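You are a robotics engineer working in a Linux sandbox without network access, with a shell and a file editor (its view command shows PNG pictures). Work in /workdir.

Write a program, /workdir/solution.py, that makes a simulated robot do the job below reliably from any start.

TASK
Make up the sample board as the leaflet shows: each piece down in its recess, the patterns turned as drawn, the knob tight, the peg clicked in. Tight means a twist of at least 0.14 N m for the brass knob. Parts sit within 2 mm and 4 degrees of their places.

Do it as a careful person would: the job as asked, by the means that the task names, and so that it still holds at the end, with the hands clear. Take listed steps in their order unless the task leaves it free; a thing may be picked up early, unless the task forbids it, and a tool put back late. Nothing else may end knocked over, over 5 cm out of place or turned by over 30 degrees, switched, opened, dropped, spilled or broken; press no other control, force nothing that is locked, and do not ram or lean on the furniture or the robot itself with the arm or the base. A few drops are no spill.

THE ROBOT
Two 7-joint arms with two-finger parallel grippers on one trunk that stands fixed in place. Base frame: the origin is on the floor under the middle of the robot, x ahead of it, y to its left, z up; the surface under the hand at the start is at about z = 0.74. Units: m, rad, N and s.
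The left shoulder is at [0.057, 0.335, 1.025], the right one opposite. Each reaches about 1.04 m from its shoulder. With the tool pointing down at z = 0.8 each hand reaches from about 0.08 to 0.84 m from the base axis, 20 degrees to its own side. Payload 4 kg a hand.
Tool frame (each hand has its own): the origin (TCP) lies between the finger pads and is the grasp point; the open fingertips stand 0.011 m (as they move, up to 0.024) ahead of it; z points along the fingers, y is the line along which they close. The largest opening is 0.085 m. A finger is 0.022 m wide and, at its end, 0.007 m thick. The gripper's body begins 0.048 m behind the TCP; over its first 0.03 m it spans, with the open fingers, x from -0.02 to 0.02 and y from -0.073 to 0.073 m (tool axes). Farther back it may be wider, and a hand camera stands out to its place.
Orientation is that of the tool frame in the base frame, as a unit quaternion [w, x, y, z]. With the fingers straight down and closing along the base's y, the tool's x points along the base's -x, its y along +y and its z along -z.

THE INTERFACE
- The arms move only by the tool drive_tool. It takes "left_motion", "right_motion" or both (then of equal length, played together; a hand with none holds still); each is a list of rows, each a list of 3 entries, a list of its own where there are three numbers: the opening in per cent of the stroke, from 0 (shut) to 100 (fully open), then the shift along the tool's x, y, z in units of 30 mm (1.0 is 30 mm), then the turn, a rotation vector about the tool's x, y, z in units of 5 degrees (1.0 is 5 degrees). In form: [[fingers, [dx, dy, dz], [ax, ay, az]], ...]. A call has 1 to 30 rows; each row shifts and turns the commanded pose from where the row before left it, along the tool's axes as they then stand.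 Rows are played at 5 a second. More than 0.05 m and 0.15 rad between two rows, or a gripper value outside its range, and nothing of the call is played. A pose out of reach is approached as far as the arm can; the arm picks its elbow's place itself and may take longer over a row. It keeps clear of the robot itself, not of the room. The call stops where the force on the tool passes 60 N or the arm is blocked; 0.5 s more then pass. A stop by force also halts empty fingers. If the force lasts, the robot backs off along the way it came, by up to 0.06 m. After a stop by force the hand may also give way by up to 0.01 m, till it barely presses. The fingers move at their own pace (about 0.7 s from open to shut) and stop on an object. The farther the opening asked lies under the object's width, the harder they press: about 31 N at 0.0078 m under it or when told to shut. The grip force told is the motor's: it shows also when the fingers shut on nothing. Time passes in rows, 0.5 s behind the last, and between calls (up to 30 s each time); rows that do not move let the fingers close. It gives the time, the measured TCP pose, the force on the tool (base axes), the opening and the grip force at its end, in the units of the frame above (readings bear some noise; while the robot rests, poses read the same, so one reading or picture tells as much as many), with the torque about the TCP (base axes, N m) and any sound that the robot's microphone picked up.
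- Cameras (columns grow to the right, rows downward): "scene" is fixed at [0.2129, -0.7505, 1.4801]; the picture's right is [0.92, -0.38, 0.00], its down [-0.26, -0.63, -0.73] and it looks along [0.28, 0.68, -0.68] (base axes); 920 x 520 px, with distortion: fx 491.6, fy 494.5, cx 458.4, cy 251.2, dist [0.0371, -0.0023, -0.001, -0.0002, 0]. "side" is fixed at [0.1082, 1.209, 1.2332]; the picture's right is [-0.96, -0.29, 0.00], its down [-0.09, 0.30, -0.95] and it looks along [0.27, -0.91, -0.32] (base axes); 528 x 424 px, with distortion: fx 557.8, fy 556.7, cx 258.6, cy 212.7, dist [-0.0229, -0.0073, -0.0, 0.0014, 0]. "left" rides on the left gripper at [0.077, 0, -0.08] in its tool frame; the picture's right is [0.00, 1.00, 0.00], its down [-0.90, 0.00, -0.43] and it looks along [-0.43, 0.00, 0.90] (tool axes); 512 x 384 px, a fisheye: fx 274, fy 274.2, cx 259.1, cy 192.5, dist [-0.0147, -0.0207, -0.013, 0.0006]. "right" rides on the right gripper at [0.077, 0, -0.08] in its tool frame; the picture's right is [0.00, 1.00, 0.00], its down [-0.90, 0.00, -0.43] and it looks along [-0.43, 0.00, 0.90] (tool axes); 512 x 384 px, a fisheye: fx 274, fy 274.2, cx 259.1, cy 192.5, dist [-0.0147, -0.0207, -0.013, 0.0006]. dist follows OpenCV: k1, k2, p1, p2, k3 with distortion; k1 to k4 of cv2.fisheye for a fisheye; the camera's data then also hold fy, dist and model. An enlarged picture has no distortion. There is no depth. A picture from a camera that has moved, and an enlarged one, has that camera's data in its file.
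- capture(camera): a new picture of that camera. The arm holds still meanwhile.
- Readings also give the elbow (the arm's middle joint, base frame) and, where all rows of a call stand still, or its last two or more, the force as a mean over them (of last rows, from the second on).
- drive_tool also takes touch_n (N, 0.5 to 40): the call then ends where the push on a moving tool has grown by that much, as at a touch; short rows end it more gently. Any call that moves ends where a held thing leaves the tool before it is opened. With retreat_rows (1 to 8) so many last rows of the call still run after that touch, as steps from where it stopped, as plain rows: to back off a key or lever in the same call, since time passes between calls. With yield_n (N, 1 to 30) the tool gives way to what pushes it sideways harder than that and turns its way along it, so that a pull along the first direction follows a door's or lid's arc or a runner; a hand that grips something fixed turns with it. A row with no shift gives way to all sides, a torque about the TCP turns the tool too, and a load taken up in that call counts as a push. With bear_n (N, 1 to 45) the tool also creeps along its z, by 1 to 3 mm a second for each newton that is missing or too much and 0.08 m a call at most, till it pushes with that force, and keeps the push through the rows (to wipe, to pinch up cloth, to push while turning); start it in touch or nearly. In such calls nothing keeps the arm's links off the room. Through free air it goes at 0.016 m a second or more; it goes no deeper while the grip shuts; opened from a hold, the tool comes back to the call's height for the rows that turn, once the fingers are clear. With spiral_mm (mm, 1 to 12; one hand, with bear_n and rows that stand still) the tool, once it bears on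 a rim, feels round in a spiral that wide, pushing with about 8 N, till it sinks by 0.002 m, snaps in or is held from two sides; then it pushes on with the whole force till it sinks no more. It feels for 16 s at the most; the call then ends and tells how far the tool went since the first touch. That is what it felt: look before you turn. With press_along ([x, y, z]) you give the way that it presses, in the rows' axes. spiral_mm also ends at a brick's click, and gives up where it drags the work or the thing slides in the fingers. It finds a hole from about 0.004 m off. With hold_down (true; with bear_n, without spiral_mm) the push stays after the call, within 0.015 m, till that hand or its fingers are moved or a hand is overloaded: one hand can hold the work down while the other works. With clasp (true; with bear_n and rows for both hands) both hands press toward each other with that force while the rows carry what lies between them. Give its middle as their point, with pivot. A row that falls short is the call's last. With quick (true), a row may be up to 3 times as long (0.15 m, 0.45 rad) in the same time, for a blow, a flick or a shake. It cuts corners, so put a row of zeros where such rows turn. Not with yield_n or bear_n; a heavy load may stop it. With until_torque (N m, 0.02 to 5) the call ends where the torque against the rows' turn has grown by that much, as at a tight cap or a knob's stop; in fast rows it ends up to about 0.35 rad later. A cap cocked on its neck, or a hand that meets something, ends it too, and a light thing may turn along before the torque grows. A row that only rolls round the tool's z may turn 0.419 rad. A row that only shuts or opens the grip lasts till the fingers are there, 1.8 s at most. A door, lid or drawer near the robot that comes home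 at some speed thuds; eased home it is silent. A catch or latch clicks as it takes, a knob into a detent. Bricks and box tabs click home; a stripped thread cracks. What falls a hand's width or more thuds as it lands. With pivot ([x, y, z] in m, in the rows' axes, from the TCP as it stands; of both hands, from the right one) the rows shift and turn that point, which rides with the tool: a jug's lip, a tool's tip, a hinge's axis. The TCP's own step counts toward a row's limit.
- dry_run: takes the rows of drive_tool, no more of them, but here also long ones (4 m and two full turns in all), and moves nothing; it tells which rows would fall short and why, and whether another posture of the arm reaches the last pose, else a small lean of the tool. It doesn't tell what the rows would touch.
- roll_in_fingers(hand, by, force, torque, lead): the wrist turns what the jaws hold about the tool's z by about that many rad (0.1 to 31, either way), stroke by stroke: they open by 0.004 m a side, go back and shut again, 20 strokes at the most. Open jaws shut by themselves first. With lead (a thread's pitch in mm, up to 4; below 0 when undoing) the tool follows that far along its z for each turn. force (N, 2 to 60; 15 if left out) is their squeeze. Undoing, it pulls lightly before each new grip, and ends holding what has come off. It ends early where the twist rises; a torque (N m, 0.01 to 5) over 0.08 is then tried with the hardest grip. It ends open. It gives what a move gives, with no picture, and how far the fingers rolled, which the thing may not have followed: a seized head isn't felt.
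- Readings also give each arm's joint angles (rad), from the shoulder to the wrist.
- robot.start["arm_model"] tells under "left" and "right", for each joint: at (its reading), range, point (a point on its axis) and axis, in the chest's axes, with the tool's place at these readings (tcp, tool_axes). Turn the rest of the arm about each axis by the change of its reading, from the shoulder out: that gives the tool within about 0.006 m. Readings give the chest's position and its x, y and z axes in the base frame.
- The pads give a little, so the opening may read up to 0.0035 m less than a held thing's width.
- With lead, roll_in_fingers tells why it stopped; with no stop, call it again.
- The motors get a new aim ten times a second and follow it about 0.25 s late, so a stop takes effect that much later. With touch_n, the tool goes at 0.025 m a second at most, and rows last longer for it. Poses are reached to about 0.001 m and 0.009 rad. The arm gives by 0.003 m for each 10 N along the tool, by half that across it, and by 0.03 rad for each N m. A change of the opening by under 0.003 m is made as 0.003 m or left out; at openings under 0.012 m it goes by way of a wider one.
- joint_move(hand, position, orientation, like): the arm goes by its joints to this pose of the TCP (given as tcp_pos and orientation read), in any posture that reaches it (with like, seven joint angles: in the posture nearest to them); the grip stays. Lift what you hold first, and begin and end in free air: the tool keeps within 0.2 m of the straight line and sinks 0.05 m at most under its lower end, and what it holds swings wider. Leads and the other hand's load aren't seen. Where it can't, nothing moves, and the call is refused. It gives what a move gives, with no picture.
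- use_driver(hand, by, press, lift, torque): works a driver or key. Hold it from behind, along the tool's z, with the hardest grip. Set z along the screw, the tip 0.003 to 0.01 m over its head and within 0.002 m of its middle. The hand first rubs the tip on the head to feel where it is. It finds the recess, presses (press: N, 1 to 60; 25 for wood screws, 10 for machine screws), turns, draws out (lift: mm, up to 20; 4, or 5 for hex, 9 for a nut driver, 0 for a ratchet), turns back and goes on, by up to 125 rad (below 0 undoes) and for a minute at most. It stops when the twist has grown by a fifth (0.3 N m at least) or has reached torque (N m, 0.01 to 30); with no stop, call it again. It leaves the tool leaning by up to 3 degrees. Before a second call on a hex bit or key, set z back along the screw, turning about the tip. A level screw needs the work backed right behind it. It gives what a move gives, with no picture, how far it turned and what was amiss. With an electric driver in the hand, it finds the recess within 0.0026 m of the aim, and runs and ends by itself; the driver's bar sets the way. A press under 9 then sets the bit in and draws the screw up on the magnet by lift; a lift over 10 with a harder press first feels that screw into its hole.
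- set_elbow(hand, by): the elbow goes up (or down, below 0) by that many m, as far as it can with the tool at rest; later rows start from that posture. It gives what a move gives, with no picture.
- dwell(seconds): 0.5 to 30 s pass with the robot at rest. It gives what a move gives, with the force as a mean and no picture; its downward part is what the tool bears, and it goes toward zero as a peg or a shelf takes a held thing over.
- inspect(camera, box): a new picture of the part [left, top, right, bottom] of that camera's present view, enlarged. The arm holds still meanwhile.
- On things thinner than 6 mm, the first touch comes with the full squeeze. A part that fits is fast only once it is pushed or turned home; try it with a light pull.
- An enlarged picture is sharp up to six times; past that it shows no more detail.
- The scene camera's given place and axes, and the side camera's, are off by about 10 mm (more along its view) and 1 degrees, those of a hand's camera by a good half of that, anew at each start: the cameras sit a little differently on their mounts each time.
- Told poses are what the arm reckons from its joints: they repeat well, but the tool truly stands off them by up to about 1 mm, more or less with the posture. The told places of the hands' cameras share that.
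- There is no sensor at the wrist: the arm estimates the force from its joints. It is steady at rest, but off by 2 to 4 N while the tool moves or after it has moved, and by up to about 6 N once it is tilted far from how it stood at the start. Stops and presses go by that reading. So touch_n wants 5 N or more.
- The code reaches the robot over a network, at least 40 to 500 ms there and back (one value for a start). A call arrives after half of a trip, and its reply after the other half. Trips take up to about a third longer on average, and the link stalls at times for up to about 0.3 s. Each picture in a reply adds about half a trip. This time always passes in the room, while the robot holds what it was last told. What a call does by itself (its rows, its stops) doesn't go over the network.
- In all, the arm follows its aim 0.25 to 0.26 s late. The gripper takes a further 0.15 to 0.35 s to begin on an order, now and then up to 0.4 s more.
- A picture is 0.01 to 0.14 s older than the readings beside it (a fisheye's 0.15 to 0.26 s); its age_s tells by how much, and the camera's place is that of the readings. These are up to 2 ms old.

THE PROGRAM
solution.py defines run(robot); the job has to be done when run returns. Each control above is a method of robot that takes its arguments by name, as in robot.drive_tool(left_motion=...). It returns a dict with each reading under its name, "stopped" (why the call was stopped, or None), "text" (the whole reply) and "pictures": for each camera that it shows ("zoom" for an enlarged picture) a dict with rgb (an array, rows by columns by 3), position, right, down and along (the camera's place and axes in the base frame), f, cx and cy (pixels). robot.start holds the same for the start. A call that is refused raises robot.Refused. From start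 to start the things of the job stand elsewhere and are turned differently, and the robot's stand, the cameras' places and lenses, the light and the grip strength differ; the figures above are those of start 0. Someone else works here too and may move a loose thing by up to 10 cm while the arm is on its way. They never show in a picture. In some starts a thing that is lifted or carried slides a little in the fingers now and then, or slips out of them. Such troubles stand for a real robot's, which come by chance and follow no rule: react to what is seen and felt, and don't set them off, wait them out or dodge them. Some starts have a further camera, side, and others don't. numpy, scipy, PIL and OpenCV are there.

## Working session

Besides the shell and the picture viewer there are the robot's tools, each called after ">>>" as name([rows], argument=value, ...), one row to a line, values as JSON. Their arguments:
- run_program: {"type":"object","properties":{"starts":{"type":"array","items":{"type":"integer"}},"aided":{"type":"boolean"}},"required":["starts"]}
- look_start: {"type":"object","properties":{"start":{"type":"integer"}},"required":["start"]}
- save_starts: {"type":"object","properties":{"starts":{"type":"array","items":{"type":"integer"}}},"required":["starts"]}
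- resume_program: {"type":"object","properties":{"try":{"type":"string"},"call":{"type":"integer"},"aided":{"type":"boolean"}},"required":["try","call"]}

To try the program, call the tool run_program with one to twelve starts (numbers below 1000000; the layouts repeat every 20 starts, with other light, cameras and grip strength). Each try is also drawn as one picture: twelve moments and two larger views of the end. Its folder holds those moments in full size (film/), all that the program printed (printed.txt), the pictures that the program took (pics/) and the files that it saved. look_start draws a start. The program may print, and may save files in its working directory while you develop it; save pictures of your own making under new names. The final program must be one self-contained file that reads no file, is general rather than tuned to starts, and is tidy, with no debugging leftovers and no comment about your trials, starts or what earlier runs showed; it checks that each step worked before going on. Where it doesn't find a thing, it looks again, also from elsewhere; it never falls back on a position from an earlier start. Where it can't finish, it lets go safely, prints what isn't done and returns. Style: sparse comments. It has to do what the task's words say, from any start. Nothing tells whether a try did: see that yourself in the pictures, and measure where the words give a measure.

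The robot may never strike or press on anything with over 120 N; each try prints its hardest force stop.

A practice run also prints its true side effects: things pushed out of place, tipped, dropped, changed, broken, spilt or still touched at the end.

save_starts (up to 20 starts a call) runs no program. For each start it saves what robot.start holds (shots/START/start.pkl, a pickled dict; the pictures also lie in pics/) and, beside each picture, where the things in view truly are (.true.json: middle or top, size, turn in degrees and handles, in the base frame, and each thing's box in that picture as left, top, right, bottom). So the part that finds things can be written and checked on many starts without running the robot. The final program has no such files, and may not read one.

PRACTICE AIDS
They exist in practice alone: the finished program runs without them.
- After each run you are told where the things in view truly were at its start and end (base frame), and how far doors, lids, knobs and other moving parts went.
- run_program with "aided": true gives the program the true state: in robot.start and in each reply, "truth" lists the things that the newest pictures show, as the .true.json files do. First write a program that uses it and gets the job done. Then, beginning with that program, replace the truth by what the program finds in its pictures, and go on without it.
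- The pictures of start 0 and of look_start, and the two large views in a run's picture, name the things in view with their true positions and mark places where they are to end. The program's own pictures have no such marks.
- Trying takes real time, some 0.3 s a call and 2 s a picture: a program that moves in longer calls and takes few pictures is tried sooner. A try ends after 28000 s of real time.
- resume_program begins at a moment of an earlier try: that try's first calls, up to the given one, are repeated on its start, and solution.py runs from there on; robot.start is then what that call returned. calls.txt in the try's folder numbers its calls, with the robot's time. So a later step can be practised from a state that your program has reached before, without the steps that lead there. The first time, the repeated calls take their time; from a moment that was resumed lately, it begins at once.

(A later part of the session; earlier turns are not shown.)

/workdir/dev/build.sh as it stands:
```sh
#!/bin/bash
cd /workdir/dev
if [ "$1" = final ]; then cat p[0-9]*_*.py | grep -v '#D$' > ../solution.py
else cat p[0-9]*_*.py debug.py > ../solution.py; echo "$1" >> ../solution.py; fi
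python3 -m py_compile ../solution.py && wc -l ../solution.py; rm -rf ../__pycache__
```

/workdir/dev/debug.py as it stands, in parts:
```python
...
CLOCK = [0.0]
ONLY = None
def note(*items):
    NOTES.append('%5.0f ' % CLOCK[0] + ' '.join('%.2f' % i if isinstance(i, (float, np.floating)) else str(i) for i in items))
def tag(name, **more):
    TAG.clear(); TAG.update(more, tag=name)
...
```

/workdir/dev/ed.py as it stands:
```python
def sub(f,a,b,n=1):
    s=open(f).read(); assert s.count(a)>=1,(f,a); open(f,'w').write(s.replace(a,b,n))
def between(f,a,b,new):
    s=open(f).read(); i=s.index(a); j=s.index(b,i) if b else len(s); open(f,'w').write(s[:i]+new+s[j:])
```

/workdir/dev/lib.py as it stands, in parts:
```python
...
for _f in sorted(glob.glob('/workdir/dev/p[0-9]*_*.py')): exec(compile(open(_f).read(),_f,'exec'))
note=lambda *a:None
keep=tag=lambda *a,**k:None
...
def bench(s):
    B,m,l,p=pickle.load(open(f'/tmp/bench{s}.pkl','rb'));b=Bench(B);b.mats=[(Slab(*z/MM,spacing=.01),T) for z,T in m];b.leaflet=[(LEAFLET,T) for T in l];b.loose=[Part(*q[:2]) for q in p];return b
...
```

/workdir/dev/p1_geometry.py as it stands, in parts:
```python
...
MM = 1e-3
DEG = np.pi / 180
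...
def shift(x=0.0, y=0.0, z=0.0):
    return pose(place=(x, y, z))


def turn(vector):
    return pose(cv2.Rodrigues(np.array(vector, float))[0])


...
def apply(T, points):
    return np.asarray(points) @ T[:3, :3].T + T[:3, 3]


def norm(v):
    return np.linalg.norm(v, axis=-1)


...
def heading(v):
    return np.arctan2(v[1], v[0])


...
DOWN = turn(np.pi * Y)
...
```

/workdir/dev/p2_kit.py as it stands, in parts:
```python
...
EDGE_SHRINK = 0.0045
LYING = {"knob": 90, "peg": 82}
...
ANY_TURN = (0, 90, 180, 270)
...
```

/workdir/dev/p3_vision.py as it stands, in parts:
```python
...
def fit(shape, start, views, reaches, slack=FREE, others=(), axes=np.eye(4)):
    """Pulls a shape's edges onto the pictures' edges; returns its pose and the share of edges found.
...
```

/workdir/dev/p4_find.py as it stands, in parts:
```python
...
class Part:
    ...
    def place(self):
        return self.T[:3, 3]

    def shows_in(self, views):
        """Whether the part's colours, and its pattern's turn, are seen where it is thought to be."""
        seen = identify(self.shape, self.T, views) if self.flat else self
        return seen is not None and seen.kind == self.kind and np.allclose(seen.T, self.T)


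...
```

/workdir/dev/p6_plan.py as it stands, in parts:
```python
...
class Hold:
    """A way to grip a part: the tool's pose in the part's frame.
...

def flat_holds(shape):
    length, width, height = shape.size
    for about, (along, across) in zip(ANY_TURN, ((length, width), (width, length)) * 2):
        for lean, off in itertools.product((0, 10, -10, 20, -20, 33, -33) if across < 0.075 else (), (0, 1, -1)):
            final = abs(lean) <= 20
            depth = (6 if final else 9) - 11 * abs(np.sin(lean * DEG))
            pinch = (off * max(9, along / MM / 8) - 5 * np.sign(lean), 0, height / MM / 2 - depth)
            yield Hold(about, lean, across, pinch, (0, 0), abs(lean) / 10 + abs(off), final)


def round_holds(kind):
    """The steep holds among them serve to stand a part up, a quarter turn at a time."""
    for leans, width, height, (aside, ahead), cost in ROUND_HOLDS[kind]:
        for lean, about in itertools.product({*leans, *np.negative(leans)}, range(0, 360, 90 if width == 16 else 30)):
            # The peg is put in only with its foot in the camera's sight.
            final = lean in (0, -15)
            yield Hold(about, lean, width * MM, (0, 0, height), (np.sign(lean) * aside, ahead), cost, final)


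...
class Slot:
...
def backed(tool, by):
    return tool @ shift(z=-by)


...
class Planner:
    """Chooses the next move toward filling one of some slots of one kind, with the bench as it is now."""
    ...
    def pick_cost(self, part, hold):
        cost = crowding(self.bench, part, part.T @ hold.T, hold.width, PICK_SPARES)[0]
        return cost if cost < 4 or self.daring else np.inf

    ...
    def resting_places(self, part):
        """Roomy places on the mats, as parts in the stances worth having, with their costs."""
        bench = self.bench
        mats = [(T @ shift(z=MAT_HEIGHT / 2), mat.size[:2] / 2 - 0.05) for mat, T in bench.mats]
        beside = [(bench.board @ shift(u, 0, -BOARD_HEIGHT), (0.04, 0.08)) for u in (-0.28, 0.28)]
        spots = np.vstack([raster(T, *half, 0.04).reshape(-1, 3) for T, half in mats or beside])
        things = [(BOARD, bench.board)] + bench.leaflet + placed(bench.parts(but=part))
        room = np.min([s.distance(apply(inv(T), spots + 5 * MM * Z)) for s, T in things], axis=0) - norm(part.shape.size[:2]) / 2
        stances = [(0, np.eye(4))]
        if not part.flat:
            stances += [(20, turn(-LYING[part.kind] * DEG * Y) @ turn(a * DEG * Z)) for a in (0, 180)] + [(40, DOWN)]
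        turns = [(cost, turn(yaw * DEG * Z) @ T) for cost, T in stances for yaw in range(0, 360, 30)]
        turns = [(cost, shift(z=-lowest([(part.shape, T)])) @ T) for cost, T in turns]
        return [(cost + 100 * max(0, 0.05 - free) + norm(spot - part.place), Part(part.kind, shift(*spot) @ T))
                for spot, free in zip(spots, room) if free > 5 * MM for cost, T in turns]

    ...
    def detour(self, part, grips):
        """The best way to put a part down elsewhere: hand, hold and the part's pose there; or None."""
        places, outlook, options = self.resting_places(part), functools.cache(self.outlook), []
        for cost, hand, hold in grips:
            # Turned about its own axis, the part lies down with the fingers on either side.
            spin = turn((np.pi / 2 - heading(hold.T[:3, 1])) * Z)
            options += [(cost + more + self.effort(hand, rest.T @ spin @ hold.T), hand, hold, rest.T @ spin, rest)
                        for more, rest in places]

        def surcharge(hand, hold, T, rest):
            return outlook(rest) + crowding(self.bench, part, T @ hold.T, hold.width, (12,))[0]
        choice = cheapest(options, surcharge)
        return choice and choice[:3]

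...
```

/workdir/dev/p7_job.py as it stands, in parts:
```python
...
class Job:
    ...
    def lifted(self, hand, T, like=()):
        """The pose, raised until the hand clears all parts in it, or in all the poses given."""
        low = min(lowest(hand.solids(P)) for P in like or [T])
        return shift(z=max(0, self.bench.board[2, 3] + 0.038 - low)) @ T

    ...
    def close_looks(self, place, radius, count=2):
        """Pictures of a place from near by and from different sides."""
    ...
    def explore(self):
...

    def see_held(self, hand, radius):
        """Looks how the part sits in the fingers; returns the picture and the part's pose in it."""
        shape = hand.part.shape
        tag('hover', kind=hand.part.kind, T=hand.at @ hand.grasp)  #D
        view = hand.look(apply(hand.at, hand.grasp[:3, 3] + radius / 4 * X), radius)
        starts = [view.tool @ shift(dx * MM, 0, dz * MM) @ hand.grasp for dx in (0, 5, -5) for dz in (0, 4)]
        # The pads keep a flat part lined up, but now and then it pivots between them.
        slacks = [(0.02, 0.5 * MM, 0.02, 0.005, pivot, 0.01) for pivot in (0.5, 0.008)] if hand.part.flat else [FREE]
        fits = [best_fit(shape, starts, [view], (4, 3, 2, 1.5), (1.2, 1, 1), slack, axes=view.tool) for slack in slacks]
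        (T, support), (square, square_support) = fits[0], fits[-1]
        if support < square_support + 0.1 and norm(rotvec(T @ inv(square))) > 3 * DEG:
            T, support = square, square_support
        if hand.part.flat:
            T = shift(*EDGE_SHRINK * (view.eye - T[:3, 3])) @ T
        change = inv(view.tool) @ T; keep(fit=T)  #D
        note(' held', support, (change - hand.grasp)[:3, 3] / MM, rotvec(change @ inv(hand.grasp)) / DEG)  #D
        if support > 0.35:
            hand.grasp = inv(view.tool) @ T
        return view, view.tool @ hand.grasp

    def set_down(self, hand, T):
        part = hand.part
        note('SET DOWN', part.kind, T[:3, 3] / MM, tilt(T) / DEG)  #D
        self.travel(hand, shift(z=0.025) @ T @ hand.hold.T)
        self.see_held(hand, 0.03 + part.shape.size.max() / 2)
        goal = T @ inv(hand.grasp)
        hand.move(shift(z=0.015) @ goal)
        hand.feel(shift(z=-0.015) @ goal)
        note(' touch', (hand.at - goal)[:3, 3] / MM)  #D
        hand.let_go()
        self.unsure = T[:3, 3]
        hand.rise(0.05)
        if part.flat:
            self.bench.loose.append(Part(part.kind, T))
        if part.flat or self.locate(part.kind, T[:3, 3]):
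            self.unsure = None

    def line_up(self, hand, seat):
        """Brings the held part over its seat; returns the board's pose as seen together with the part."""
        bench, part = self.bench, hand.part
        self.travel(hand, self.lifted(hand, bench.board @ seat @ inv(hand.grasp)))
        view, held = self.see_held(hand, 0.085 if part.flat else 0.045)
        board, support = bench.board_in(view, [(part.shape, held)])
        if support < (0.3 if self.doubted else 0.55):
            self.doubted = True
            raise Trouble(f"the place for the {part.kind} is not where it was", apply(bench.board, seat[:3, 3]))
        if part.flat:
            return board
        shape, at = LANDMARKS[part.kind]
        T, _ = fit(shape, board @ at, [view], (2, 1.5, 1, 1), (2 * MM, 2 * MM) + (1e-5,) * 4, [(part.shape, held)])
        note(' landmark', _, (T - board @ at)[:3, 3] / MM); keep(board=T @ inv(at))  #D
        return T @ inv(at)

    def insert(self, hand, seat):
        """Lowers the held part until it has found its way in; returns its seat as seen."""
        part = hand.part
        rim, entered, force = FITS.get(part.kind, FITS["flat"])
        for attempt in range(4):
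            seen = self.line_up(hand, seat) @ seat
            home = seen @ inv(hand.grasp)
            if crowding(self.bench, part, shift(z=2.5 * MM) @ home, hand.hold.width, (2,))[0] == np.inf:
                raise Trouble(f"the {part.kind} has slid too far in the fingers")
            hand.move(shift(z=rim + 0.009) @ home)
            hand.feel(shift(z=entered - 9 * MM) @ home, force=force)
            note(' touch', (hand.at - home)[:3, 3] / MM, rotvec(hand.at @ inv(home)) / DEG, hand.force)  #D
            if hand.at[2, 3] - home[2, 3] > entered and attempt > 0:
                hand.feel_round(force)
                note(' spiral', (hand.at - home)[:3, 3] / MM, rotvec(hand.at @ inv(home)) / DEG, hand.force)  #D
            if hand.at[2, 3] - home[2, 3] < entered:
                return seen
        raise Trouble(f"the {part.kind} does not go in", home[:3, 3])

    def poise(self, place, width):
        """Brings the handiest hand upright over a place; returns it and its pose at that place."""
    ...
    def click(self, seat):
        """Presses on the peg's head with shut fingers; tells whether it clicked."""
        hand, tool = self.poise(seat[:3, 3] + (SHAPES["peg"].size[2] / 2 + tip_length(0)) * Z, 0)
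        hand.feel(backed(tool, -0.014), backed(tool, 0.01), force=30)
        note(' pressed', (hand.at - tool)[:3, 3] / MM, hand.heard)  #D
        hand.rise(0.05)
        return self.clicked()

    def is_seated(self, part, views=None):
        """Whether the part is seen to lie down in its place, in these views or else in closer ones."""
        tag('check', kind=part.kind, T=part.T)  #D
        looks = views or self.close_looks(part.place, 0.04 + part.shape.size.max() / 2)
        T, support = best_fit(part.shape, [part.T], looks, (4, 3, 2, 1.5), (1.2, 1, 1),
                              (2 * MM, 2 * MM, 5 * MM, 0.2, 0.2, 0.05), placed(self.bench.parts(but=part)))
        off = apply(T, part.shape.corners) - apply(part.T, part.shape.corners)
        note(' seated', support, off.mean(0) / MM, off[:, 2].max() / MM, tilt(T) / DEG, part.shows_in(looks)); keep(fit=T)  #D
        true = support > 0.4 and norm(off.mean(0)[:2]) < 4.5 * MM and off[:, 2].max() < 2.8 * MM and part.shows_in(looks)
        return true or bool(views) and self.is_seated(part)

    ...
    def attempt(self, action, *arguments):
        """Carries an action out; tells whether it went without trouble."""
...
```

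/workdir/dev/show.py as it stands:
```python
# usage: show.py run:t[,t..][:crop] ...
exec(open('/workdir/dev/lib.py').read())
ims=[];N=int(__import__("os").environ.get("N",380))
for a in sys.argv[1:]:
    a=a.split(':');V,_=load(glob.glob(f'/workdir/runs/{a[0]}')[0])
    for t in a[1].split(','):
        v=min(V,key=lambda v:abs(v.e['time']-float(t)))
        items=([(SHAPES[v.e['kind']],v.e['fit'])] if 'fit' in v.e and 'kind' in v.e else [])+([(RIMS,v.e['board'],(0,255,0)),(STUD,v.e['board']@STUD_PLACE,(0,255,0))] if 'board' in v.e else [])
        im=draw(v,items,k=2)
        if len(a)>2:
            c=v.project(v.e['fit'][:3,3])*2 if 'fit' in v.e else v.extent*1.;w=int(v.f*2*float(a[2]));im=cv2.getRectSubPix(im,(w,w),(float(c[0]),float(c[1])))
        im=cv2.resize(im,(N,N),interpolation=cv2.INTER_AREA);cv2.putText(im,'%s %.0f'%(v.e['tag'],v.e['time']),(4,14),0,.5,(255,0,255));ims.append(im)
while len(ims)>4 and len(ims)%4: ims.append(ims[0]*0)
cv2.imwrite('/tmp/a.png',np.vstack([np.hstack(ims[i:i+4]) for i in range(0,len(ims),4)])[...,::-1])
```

View /workdir/runs/013_start33/film.png

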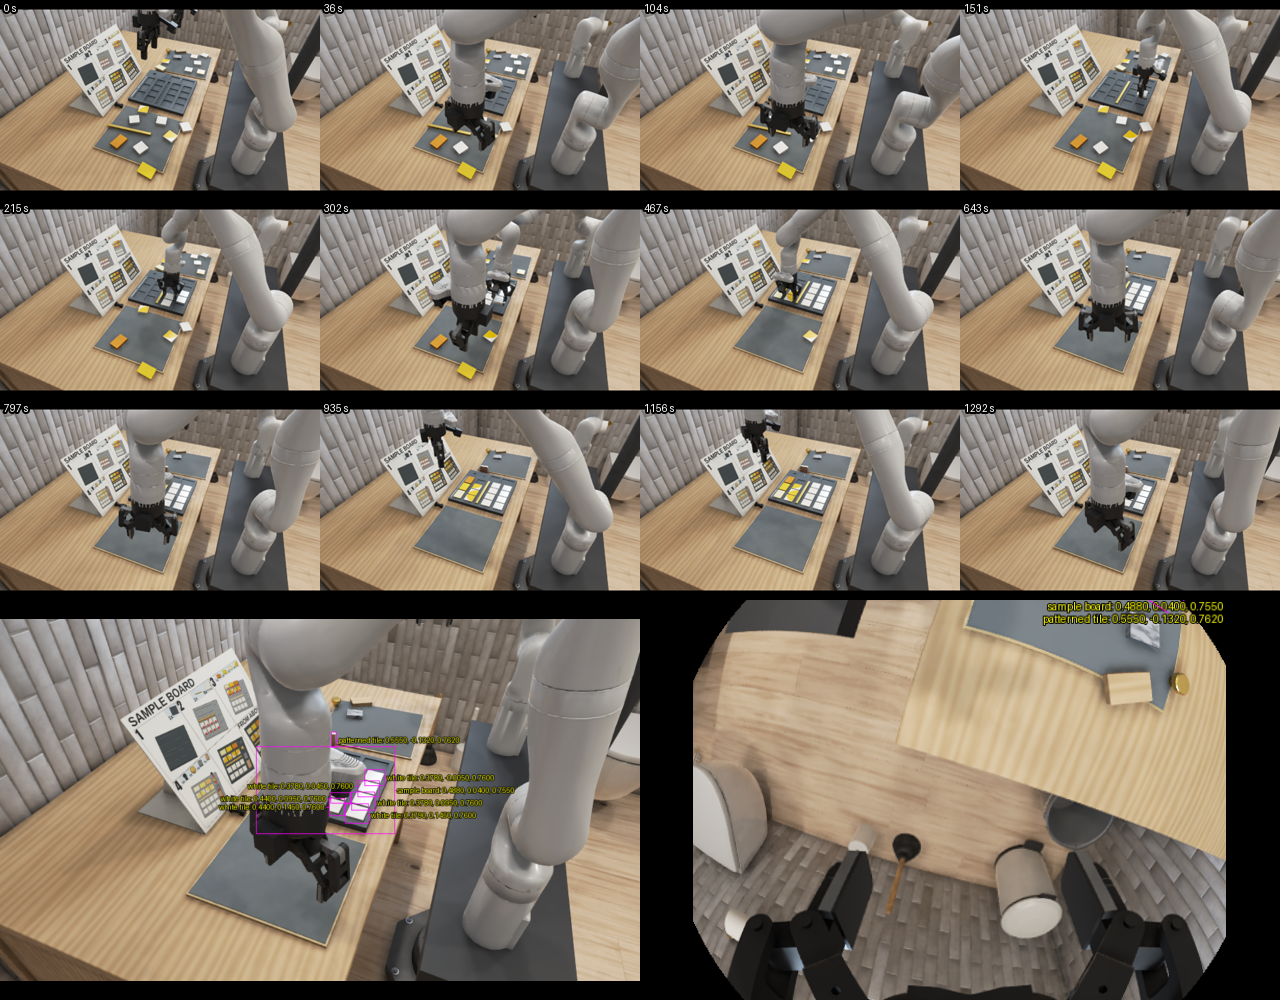

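```bash
cd /workdir/dev && export OMP_NUM_THREADS=1 OPENBLAS_NUM_THREADS=1; awk '$1>=470 && $1<=510' ../runs/013_start33/notes.txt | cut -c1-150; N=500 python3 show.py 013_start33:493,497,501; grep -h -B4 -A8 "slipped" ../runs/01[0-3]_*/notes.txt | grep -E "found|slipped|locate" | cut -c1-110 | head -70
```

```text
  470  seated 0.91 [0.6 0.  0.3] 0.39 0.19 True
  474 PICK right patterned tile [ 579.1 -231.4  756. ] lean 0 0.00
  479  refind 0.94 [ 0.8 -0.2 -0.9] 0.54 0.07
  484  grip False 44.80 [0.  0.7 0.6] [ 0.1 -0.7  0.5] 0.00
  487 TROUBLE the patterned tile slipped out of the fingers
  490 seek 0.72 [-0.9  0.3  0.2]
  501 missing ['patterned tile']
  501 PICK right patterned tile [356.7 328.4 756.2] lean 10 1.00
  507  refind 0.96 [-1.1 -0.4 -0.9] 0.18 0.08
  903 TROUBLE the peg slipped out of the fingers
  928   locate peg 0.68 [430.5 274.5 759.2] 82.30 [-0.   0.2  0.9]
  291 TROUBLE the white slipped out of the fingers
  299   found white 1.71 [ 477.1 -346.6  756. ] 0.41
  183 TROUBLE the white slipped out of the fingers
  202   found white 1.72 [294.9 183.2 754.4] 0.50
  398 TROUBLE the orange slipped out of the fingers
  406   found orange 1.68 [435.9 424.3 754.6] 0.75
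  476 TROUBLE the patterned slipped out of the fingers
  493   found patterned 1.76 [352.6 217.7 755.7] 0.52
  184 TROUBLE the white slipped out of the fingers
  198   found white 1.71 [ 447.1 -192.2  755. ] 0.21
  254 TROUBLE the white slipped out of the fingers
  267   found white 1.54 [370.6  40.3 765.5] 0.34
  557 TROUBLE the patterned slipped out of the fingers
  572   found patterned 1.77 [ 344.8 -203.7  755.7] 0.03
  624 TROUBLE the patterned slipped out of the fingers
  633   found patterned 1.79 [ 532.2 -197.8  755.7] 0.16
  165 TROUBLE the white slipped out of the fingers
  178   found white 1.03 [513.7 206.4 761.6] 17.24
  202   found white 1.73 [552.1 466.4 755.2] 0.82
  585 TROUBLE the patterned slipped out of the fingers
  595   found patterned 1.67 [ 708.3 -348.4  756.2] 0.66
  251 TROUBLE the white tile slipped out of the fingers
  267   found white tile 1.65 [417.3 206.8 751.3] 14.83
  484 TROUBLE the patterned tile slipped out of the fingers
  497   found patterned tile 1.72 [ 579.3 -254.1  755.1] 0.23
  534 TROUBLE the marble sample slipped out of the fingers
  544   found marble sample 1.55 [ 723.1 -428.   755.6] 0.67
  255 TROUBLE the white tile slipped out of the fingers
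  264   found white tile 1.75 [319.9 388.5 754.4] 0.29
  356 TROUBLE the yellow sample slipped out of the fingers
  368   found yellow sample 1.71 [603.1  63.  765.8] 0.55
  487 TROUBLE the patterned tile slipped out of the fingers
  155 TROUBLE the white tile slipped out of the fingers
  164   found white tile 1.73 [592.9 496.3 755.9] 0.28
  294 TROUBLE the white tile slipped out of the fingers
  307   found white tile 1.53 [ 657.7 -122.   755.6] 26.63
  510 TROUBLE the patterned tile slipped out of the fingers
  523   found patterned tile 1.76 [654.8  -2.8 763.7] 7.18
  608 TROUBLE the wood sample slipped out of the fingers
  619   found wood sample 1.61 [ 519.8 -389.2  755.8] 0.17
  632 TROUBLE the wood sample slipped out of the fingers
  644   found wood sample 1.69 [ 515.6 -161.2  755.8] 0.28
  657 TROUBLE the wood sample slipped out of the fingers
  670   found wood sample 1.76 [513.6 -49.6 764.3] 8.16
  503 TROUBLE the patterned tile slipped out of the fingers
  517   found patterned tile 1.72 [ 666.4 -176.7  761.4] 11.07
  558 TROUBLE the marble sample slipped out of the fingers
  569   found marble sample 1.59 [ 588.6 -188.2  756.5] 0.57
  582 TROUBLE the marble sample slipped out of the fingers
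  596   found marble sample 1.60 [ 564.1 -128.7  767.1] 0.26
```

View /tmp/a.png

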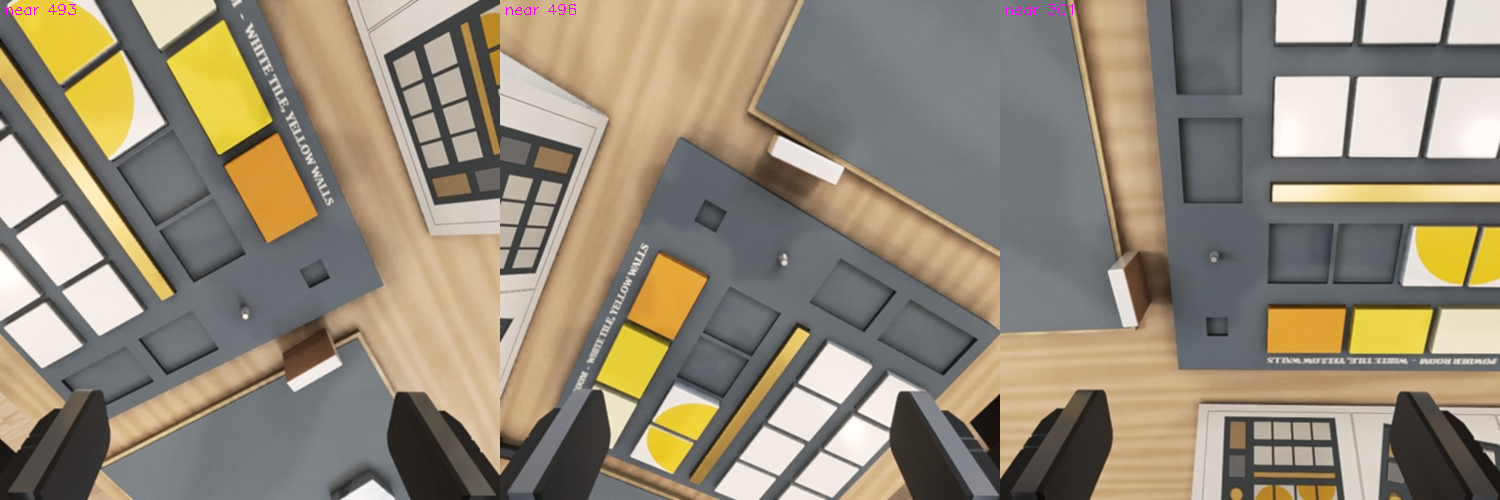

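```bash
cd /workdir/dev && export OMP_NUM_THREADS=1 OPENBLAS_NUM_THREADS=1; awk '$1>=460 && $1<=565' ../runs/013_start31/notes.txt | cut -c1-130; echo; awk '$1>=900' ../runs/013_start36/notes.txt | cut -c1-130;  awk '$1>=935 && $1<=992' ../runs/013_start36/texts.txt | cut -c1-200 | grep -v -i "picture"| head; echo;  awk '$1>=850' ../runs/013_start39/notes.txt | cut -c1-130; N=380 python3 show.py 013_start31:478,487:0.7 013_start39:876,879,882:0.5 013_start36:934:0.5
```

```text
  461  touch [ 0.2 -0.9  0.1] [-0.1  0.1  0.2] [ 0.2 -0.7  0.9]
  464  seated 0.97 [-0.1  2.2  0.5] 0.48 0.07 True
  466 seek 0.71 [ 0.3  1.9 -0.6]
  466 PICK right marble sample [ 659.5 -375.8  756.8] lean 0 0.00
  471  refind 0.83 [ 1.8 -1.2 -0.3] 1.15 0.19
  476  grip False 40.00 [-0.2  0.6 -0.2] [-1.3  0.1  0.2] 0.00
  478  held 0.79 [ 2.1  0.2 -2.6] [0.  0.9 0. ]
  478  board 0.90 [ 0.2  1.3 -0.1] [ 0.8 -0.   7.3]
  481  touch [0.2 0.  7.5] [-0.3 -0.1 -0.4] [-0.1 -1.2  0.7]
  482  held 0.77 [ 0.5  0.1 -0.5] [ 0.   0.7 -0. ]
  482  board 0.92 [ 0.3  1.1 -0.4] [ 1.  -0.8  7. ]
  485  touch [ 0.6 -0.5  8.3] [ 0.2 -0.2  0.3] [ 0.4 -1.4  0.5]
  494  spiral [ 1.9 -0.2  4.4] [-0.7 -1.   0.3] [-1.  -0.3  0.8]
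  495  held 0.77 [-0.2  0.   0.2] [ 0. -0. -0.]
  495  board 0.89 [ 0.3  1.1 -0.1] [ 1.  -0.1  7.7]
  498  touch [ 0.3 -0.1  7.8] [-0.1 -0.1 -0.2] [-1.7  0.5  0. ]
  509  spiral [ 2.3 -1.4  3.9] [-0.  -1.   0.2] [-0.1 -0.7  0.3]
  510  held 0.77 [-0.1  0.1 -0.1] [ 0.  -0.2 -0.1]
  510  board 0.91 [ 0.6  0.7 -0.2] [0.7 0.1 7.3]
  513  touch [ 0.6 -0.4  7.8] [-0.1 -0.  -0.1] [0.1 0.4 0.3]
  524  spiral [ 2.1 -1.1  3.8] [-0.3 -0.7  0.2] [ 0.2 -0.4  0.2]
  524 TROUBLE the marble sample does not go in
  524 SET DOWN marble sample [ 612.6 -333.4  756.1] 0.00
  527  held 0.63 [-1.  -0.1  0.4] [ 0.   2.  -0.1]
  531  touch [-0.   0.1  4.1]
  533 PICK right marble sample [ 612.6 -333.4  756.1] lean 0 0.00
  537  refind 0.83 [1.8 2.7 0.2] 0.00 0.39
  542  grip False 40.00 [-0.8 -0.7  0. ] [-0.1 -0.  -0.2] 0.00
  545  held 0.76 [ 0.5 -0.1 -0.4] [-0.  -0.4 -0.1]
  545  board 0.91 [ 0.3  0.8 -0.1] [0.4 0.  7.7]
  548  touch [0.6 0.3 0.9] [ 0.2 -0.1 -0.2] [-0.1 -1.2 -0.4]
  551  seated 0.85 [1.7 0.9 0.4] 0.71 0.66 True
  551 PICK right wood sample [ 737.8 -387.5  752. ] lean 20 2.00
  554  refind 0.77 [ 1.1 -1.2  2. ] 16.83 16.23
  560  grip False 70.00 [ 0.1 -1.  -0.3] [ 0.1 -0.1  0.5] 0.00
  563  held 0.81 [ 0.5 -0.2  0.2] [ 0.  -0.7 -0. ]
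  563  board 0.91 [ 0.1 -0.   0. ] [-0.  -0.1  4.3]

  903  screw 0.85 [-0.1 -0.9  0.2] 0.18 True
  905  seated 0.89 [-0.2  0.   0.4] 0.58 0.73 True
  909 PICK left peg [729.6 261.7 769.8] lean -15 1.50
  916  refind 0.76 [-0.3 -0.6 -0.2] 0.09 0.63
  922  grip False 24.10 [2.3 0.1 0.1] [ 0.   0.7 -0.3] 0.00
  925  held 0.69 [-1.1 -0.2  1.2] [1.7 0.5 0.2]
  925  board 0.98 [ 0.2  0.8 -0.4] [0.6 0.8 2.1]
  925  landmark 0.98 [ 0.  -0.1 -0. ]
  929  touch [ 0.6 -0.8  1.9] [ 0.   0.2 -0.1] [0.9 0.6 1.1]
  932  seated 0.64 [0.5 0.5 1.2] 1.65 2.20 True
  948  pressed [-1.3  0.9  9.7] 
  949 TROUBLE the peg is not fast
  953 seek 0.81 [-1.3 -1.4 -1.3]
  965   leads peg [(array([712.1, -64.2, 774.6]), 1, 0.56)]
  974   locate peg 0.65 [712.1 -64.5 774.8] 0.20 [-0.  -0.3  0.2]
  974 missing []
  974 ADOPT peg
  982  seated 0.63 [-0.4 -0.2  0.7] 1.26 2.48 True
  991  pressed [-0.1  0.7  9.9] snap
  996 seek 0.89 [-1.2 -1.2 -1. ]
 1002  seated 0.89 [-0.6  0.5  0.2] 0.27 0.37 True
 1010  seated 0.63 [-0.2 -0.5 -0.6] -0.38 0.84 True
  991 heard: snap

  856   locate peg 0.72 [ 490.  -240.1  769.5] 0.28 [-1.   1.6  1.3]
  856 PICK right peg [ 490.  -240.1  769.5] lean 0 0
  859  refind 0.71 [-0.1 -0.2  0. ] 0.28 0.39
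  865  grip False 24.10 [-1.8  0.8  0.8] [ 0.  -0.3 -0. ] 0.00
  868  held 0.80 [ 0.1 -0.1  0.3] [ 0.2 -0.  -0.4]
  868  board 0.99 [1.5 0.7 0.1] [-0.2 -0.3  1.4]
  868  landmark 0.99 [-0.  0. -0.]
  872  touch [-0.2  0.2  2.2] [-0.2  0.   0.1] [-1.4  0.2  1.8]
  875  seated 0.70 [1.2 0.5 3.2] 3.63 2.25 True
  882  seated 0.65 [1.3 0.7 3. ] 3.32 1.55 True
  882 TROUBLE the peg is not down in its place
  885 seek 0.77 [1.2 1.  0.2]
  897   leads peg [(array([ 692.6, -117.9,  776.1]), 1, 0.57), (array([ 520.4, -117.6,  772.2]), 58, 0.24), (array([ 628.4, -118.7
  906   locate peg 0.67 [ 692.2 -118.4  775.7] 0.30 [-0.3 -0.5 -0.3]
  906 missing []
  906 ADOPT peg
  913  seated 0.68 [1.6 0.5 2.9] 2.99 0.32 True
  913 TROUBLE the peg is not down in its place
  916 seek 0.78 [1.1 1.1 0.1]
  928   leads peg [(array([ 692.4, -118. ,  776.1]), 1, 0.57), (array([ 523.4, -113.7,  784.2]), 152, 0.26), (array([ 631.9, -115.
  937   locate peg 0.67 [ 692.3 -118.4  775.8] 0.36 [-0.1 -0.4 -0.3]
  937 missing []
  937 ADOPT peg
  944  seated 0.68 [1.5 0.4 2.7] 2.73 0.35 True
  953  pressed [-0.3  0.5 10. ] snap
  958 seek 0.84 [1.1 1.4 0. ]
  964  seated 0.88 [1.1 0.6 1.2] 1.22 0.15 True
  971  seated 0.63 [1.3 0.2 1.1] 1.18 0.17 True
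```

View /tmp/a.png

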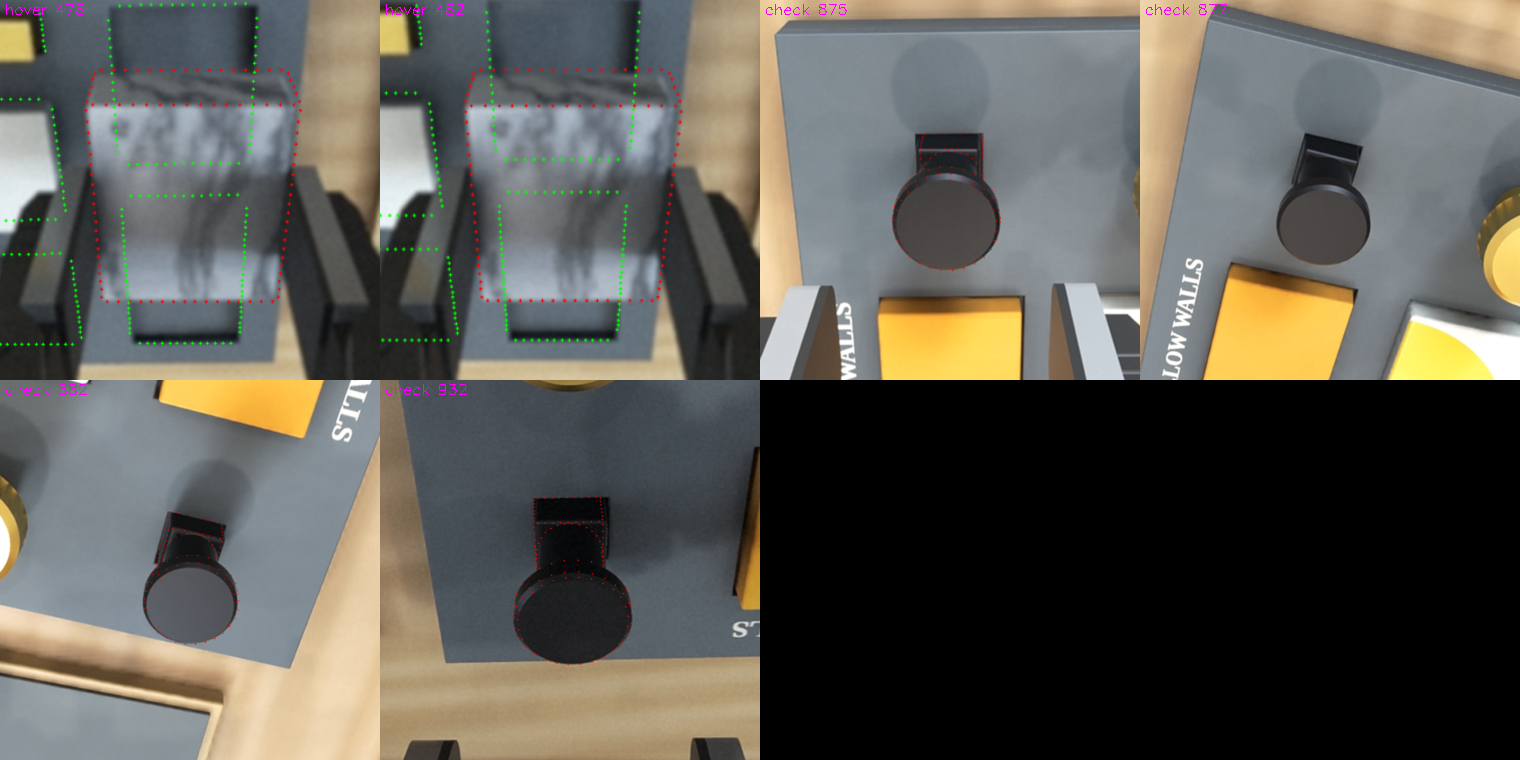

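```bash
cd /workdir/dev && cat > /tmp/e.py <<'E'
import sys;sys.path.insert(0,'/workdir/dev')
from ed import *
f='p7_job.py'
sub(f,'''        if hand.part.flat:
            T = shift(*EDGE_SHRINK * (view.eye - T[:3, 3])) @ T
''','''        sight = view.eye - T[:3, 3]
        T = shift(*sight * (EDGE_SHRINK * hand.part.flat - lower / sight[2])) @ T
''')
sub(f,'''    def see_held(self, hand, radius):
        """Looks how the part sits in the fingers; returns the picture and the part's pose in it."""''','''    def see_held(self, hand, radius, lower=0.0):
        """Looks how the part sits in the fingers; returns the picture and the part's pose in it.

        lower: how much lower than it looks the part has been felt to hang."""''')
sub(f,"def line_up(self, hand, seat):","def line_up(self, hand, seat, lower):")
sub(f,"0.085 if part.flat else 0.045)","0.085 if part.flat else 0.045, lower)")
sub(f,'''        part = hand.part
        rim, entered''','''        part, lower = hand.part, 0.0
        rim, entered''')
sub(f,"self.line_up(hand, seat) @ seat","self.line_up(hand, seat, lower) @ seat")
sub(f,'''                return seen
        raise''','''                return seen
            if attempt == 0 and MM < (early := hand.at[2, 3] - home[2, 3] - rim) < 5 * MM:
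                lower = early
        raise''')
sub(f,"backed(tool, -0.014), backed(tool, 0.01), force=30","backed(tool, -0.022), backed(tool, 0.01), force=32")
sub(f,'''        true = support > 0.4 and norm(off.mean(0)[:2]) < 4.5 * MM and off[:, 2].max() < 2.8 * MM and part.shows_in(looks)
''','''        down = off[:, 2].max() < (4.2 if part.kind == "peg" else 2.8) * MM
        true = support > 0.4 and down and norm(off.mean(0)[:2]) < 4.5 * MM and part.shows_in(looks)
''')
f='p6_plan.py'
between(f,"def flat_holds","def round_holds",'''def flat_holds(shape):
    """The steep holds among them serve to turn a fallen part face up, a quarter turn at a time."""
    length, width, height = shape.size
    leans = (0, 10, -10, 20, -20, 33, -33, 45, -45, 135, -135)
    for about, (along, across) in zip(ANY_TURN, ((length, width), (width, length)) * 2):
        for lean, off in itertools.product(leans if across < 0.075 else (), (0, 1, -1)):
            final = abs(lean) <= 20
            level = height / MM / 2 - (6 if final else 9) + 11 * abs(np.sin(lean * DEG))
            pinch = (off * max(9, along / MM / 8) - 5 * np.sign(lean), 0, level if abs(lean) < 90 else -level)
            yield Hold(about, lean, across, pinch, (0, 0), min(abs(lean) / 10, 2.5) + abs(off), final)


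''')
sub(f,'''            stances += [(20, turn(-LYING[part.kind] * DEG * Y) @ turn(a * DEG * Z)) for a in (0, 180)] + [(40, DOWN)]
''','''            stances += [(20, turn(-LYING[part.kind] * DEG * Y) @ turn(a * DEG * Z)) for a in (0, 180)] + [(40, DOWN)]
        elif part.T[2, 2] < 0:
            stances += [(20, turn(-90 * DEG * Y) @ turn(a * DEG * Z)) for a in ANY_TURN]
        if STANCE: stances = [(0, turn(-STANCE[0] * DEG * Y) @ turn(a * DEG * Z)) for a in ANY_TURN]  #D
''')
sub(f,"spin = turn((np.pi / 2 - heading(hold.T[:3, 1])) * Z)","spin = turn((0 if part.flat else np.pi / 2 - heading(hold.T[:3, 1])) * Z)")
sub(f,"# Turned about its own axis, the part lies","# Turned about its own axis, a round part lies")
sub('p7_job.py','''        return shift(z=max(0, self.bench.board[2, 3] + 0.038 - low)) @ T''','''        tops = [apply(part.T, part.shape.corners)[:, 2].max() for part in self.bench.loose]
        return shift(z=max(0, max([self.bench.board[2, 3] + 0.032] + tops) + 6 * MM - low)) @ T''')
sub('debug.py','ONLY = None','ONLY = None\nSTANCE = []')
sub('lib.py','note=lambda','STANCE=[]\nnote=lambda')
E
python3 /tmp/e.py
cat > x2.py <<'E'
def work(self):
    self.explore()
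    b = self.bench
    for kind in KINDS:
        part = [p for p in b.loose if p.kind == kind][0]
        for stance in (90, 180):
            STANCE[:] = [stance]
            planner = Planner(b, self.hands, [Slot('peg', 0, 0, (0,))])
            want = 45 if stance == 90 else 135
            choice = None
            for part in ([p for p in b.loose if p.kind == kind] if stance == 90 else [part]):
                grips = [(c + planner.pick_cost(part, h), hand, h) for c, hand, h in planner.grips(kind, part.T) if abs(h.lean) == want]
                grips = sorted([g for g in grips if g[0] < 30], key=lambda g: g[0])[:3]
                choice = planner.detour(part, grips)
                if choice: break
            if not choice:
                print('no plan', kind, stance); break
            hand, hold, T = choice
            if stance == 180:
                refind = b.refind
                def again(part, view):
                    part.T, s = fit(part.shape, part.T, [view], (5, 4, 3, 2, 1.5, 1.2), (0.01, 0.01, 1 * MM, 0.03, 0.03, 0.1)); note('again', s); keep(fit=part.T); return True
                b.refind = again
            ok = self.attempt(self.pick, hand, part, hold) and self.attempt(self.set_down, hand, T)
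            if stance == 180: del b.refind
            if not ok: break
            part = b.loose[-1]
            tag('fallen', kind=kind, T=part.T); self.close_looks(np.r_[part.place[:2], b.board[2, 3]] + (0.03, 0.04, 0), 0.16, 3)
            tag('fallenclose', kind=kind, T=part.T); self.close_looks(np.r_[part.place[:2], b.board[2, 3]], 0.075)
Job.work = work
E
./build.sh "$(cat x2.py; echo "KINDS=('patterned tile','white tile','cream sample','orange sample','marble sample','wood sample')")"
```

```text
1728 ../solution.py
```

>>> run_program(starts=[0,4,7], aided=true)

```text
start 0: the program ran to its end; ended at 243 s after 131 calls; force stops 0; side effects: none; picture: runs/014_start0/film.png
truly, at the start (base frame, m): sample board middle [0.488, -0.01, 0.755], turned -90.0 degrees; white tile middle [0.327, 0.384, 0.753], turned -4.0 degrees; white tile middle [0.368, -0.323, 0.755], turned -90.0 degrees; white tile middle [0.534, 0.296, 0.755], turned 166.0 degrees; white tile middle [0.435, -0.34, 0.755], turned -65.0 degrees; white tile middle [0.451, 0.305, 0.755], turned -169.0 degrees; white tile middle [0.429, -0.453, 0.755], turned 21.0 degrees; white tile middle [0.393, 0.426, 0.755], turned 10.0 degrees; white tile middle [0.502, -0.327, 0.755], turned 85.0 degrees; brass trim middle [0.6, 0.271, 0.755], turned 102.0 degrees; patterned tile middle [0.341, 0.252, 0.755], turned 128.0 degrees; patterned tile middle [0.339, -0.403, 0.755], turned -105.0 degrees; patterned tile middle [0.424, 0.213, 0.755], turned 11.0 degrees; patterned tile middle [0.584, -0.201, 0.755], turned -90.0 degrees; cream paint sample middle [0.498, -0.213, 0.755], turned 125.0 degrees; yellow paint sample middle [0.529, 0.206, 0.755], turned -179.0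 degrees
truly, at the end (base frame, m): sample board middle [0.488, -0.01, 0.755], turned -90.0 degrees; white tile middle [0.327, 0.384, 0.753], turned -4.0 degrees; white tile middle [0.389, -0.283, 0.771], turned 90.0 degrees; white tile middle [0.534, 0.296, 0.755], turned 166.0 degrees; white tile middle [0.435, -0.34, 0.755], turned -65.0 degrees; white tile middle [0.451, 0.305, 0.755], turned -169.0 degrees; white tile middle [0.429, -0.453, 0.755], turned 21.0 degrees; white tile middle [0.393, 0.426, 0.755], turned 10.0 degrees; white tile middle [0.502, -0.327, 0.755], turned 85.0 degrees; brass trim middle [0.6, 0.271, 0.755], turned 102.0 degrees; patterned tile middle [0.341, 0.252, 0.755], turned 128.0 degrees; patterned tile middle [0.339, -0.403, 0.755], turned -105.0 degrees; patterned tile middle [0.424, 0.213, 0.755], turned 11.0 degrees; patterned tile middle [0.513, -0.402, 0.771], turned 29.0 degrees; cream paint sample middle [0.498, -0.213, 0.755], turned 125.0 degrees; yellow paint sample middle [0.529, 0.206, 0.755], turned -179.0 degrees
no plan patterned tile 180
Setback: the left hand was held up on its way
Setback: the cream sample needs another hold
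no plan orange sample 180
no plan marble sample 90
no plan wood sample 90
sim 243 cpu 28

start 4: the program ran to its end; ended at 364 s after 194 calls; force stops 0; side effects: none; picture: runs/014_start4/film.png
truly, at the start (base frame, m): sample board middle [0.538, 0.04, 0.755], turned -90.0 degrees; white tile middle [0.418, 0.438, 0.755], turned -90.0 degrees; white tile middle [0.395, -0.281, 0.755], turned -5.0 degrees; white tile middle [0.573, 0.338, 0.755], turned -165.0 degrees; white tile middle [0.599, -0.385, 0.755], turned 15.0 degrees; white tile middle [0.504, 0.393, 0.755], turned -162.0 degrees; white tile middle [0.505, -0.151, 0.755], turned -22.0 degrees; white tile middle [0.395, 0.503, 0.752], turned -169.0 degrees; white tile middle [0.471, -0.358, 0.755], turned -77.0 degrees; brass trim middle [0.643, 0.353, 0.755], turned -90.0 degrees; patterned tile middle [0.382, 0.324, 0.755], turned -18.0 degrees; patterned tile middle [0.384, -0.2, 0.753], turned 154.0 degrees; patterned tile middle [0.587, 0.255, 0.755], turned 123.0 degrees; patterned tile middle [0.518, -0.277, 0.755], turned 20.0 degrees; cream paint sample middle [0.693, -0.378, 0.754], turned 36.0 degrees; yellow paint sample middle [0.65, 0.5, 0.752], turned -11.0 degrees
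truly, at the end (base frame, m): sample board middle [0.538, 0.04, 0.755], turned -90.0 degrees; white tile middle [0.485, 0.271, 0.771], turned 31.0 degrees; white tile middle [0.395, -0.281, 0.755], turned -5.0 degrees; white tile middle [0.573, 0.338, 0.755], turned -165.0 degrees; white tile middle [0.599, -0.385, 0.755], turned 15.0 degrees; white tile middle [0.504, 0.393, 0.755], turned -162.0 degrees; white tile middle [0.505, -0.151, 0.755], turned -22.0 degrees; white tile middle [0.395, 0.503, 0.752], turned -169.0 degrees; white tile middle [0.471, -0.358, 0.755], turned -77.0 degrees; brass trim middle [0.643, 0.353, 0.755], turned -90.0 degrees; patterned tile middle [0.382, 0.324, 0.755], turned -18.0 degrees; patterned tile middle [0.384, -0.2, 0.753], turned 154.0 degrees; patterned tile middle [0.587, 0.255, 0.755], turned 123.0 degrees; patterned tile middle [0.538, -0.276, 0.771], turned -30.0 degrees; cream paint sample middle [0.693, -0.378, 0.754], turned 36.0 degrees; yellow paint sample middle [0.65, 0.5, 0.752], turned -10.0 degrees
no plan patterned tile 180
no plan white tile 180
no plan cream sample 90
Setback: the marble sample slipped out of the fingers
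no plan wood sample 180
sim 363 cpu 25

start 7: the program ran to its end; ended at 396 s after 211 calls; force stops 0; side effects: none; picture: runs/014_start7/film.png
truly, at the start (base frame, m): sample board middle [0.538, -0.06, 0.755], turned -90.0 degrees; white tile middle [0.406, 0.344, 0.755], turned 99.0 degrees; white tile middle [0.384, -0.39, 0.755], turned -5.0 degrees; white tile middle [0.413, 0.126, 0.755], turned -78.0 degrees; white tile middle [0.429, -0.481, 0.755], turned -66.0 degrees; white tile middle [0.493, 0.253, 0.755], turned -90.0 degrees; white tile middle [0.51, -0.303, 0.755], turned 1.0 degrees; white tile middle [0.491, 0.364, 0.755], turned 73.0 degrees; white tile middle [0.55, -0.523, 0.751], turned 85.0 degrees; brass trim middle [0.643, 0.253, 0.755], turned -90.0 degrees; patterned tile middle [0.392, 0.231, 0.755], turned -107.0 degrees; patterned tile middle [0.418, -0.32, 0.755], turned -14.0 degrees; patterned tile middle [0.511, 0.123, 0.755], turned -83.0 degrees; patterned tile middle [0.521, -0.394, 0.755], turned -109.0 degrees; cream paint sample middle [0.68, -0.403, 0.754], turned -99.0 degrees; yellow paint sample middle [0.576, 0.199, 0.755], turned 0.0 degrees
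truly, at the end (base frame, m): sample board middle [0.538, -0.06, 0.755], turned -90.0 degrees; white tile middle [0.406, 0.344, 0.755], turned 99.0 degrees; white tile middle [0.384, -0.39, 0.755], turned -5.0 degrees; white tile middle [0.413, 0.126, 0.755], turned -78.0 degrees; white tile middle [0.429, -0.481, 0.755], turned -66.0 degrees; white tile middle [0.493, 0.253, 0.755], turned -90.0 degrees; white tile middle [0.51, -0.303, 0.755], turned 1.0 degrees; white tile middle [0.491, 0.364, 0.755], turned 73.0 degrees; white tile middle [0.55, -0.523, 0.751], turned 86.0 degrees; brass trim middle [0.643, 0.253, 0.755], turned -90.0 degrees; patterned tile middle [0.392, 0.231, 0.755], turned -107.0 degrees; patterned tile middle [0.418, -0.32, 0.755], turned -14.0 degrees; patterned tile middle [0.511, 0.123, 0.755], turned -83.0 degrees; patterned tile middle [0.486, -0.411, 0.771], turned 29.0 degrees; cream paint sample middle [0.526, -0.372, 0.769], turned 3.0 degrees; yellow paint sample middle [0.576, 0.199, 0.755], turned 0.0 degrees
no plan patterned tile 180
Setback: the white tile needs another hold
no plan cream sample 180
no plan orange sample 180
sim 395 cpu 28
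```

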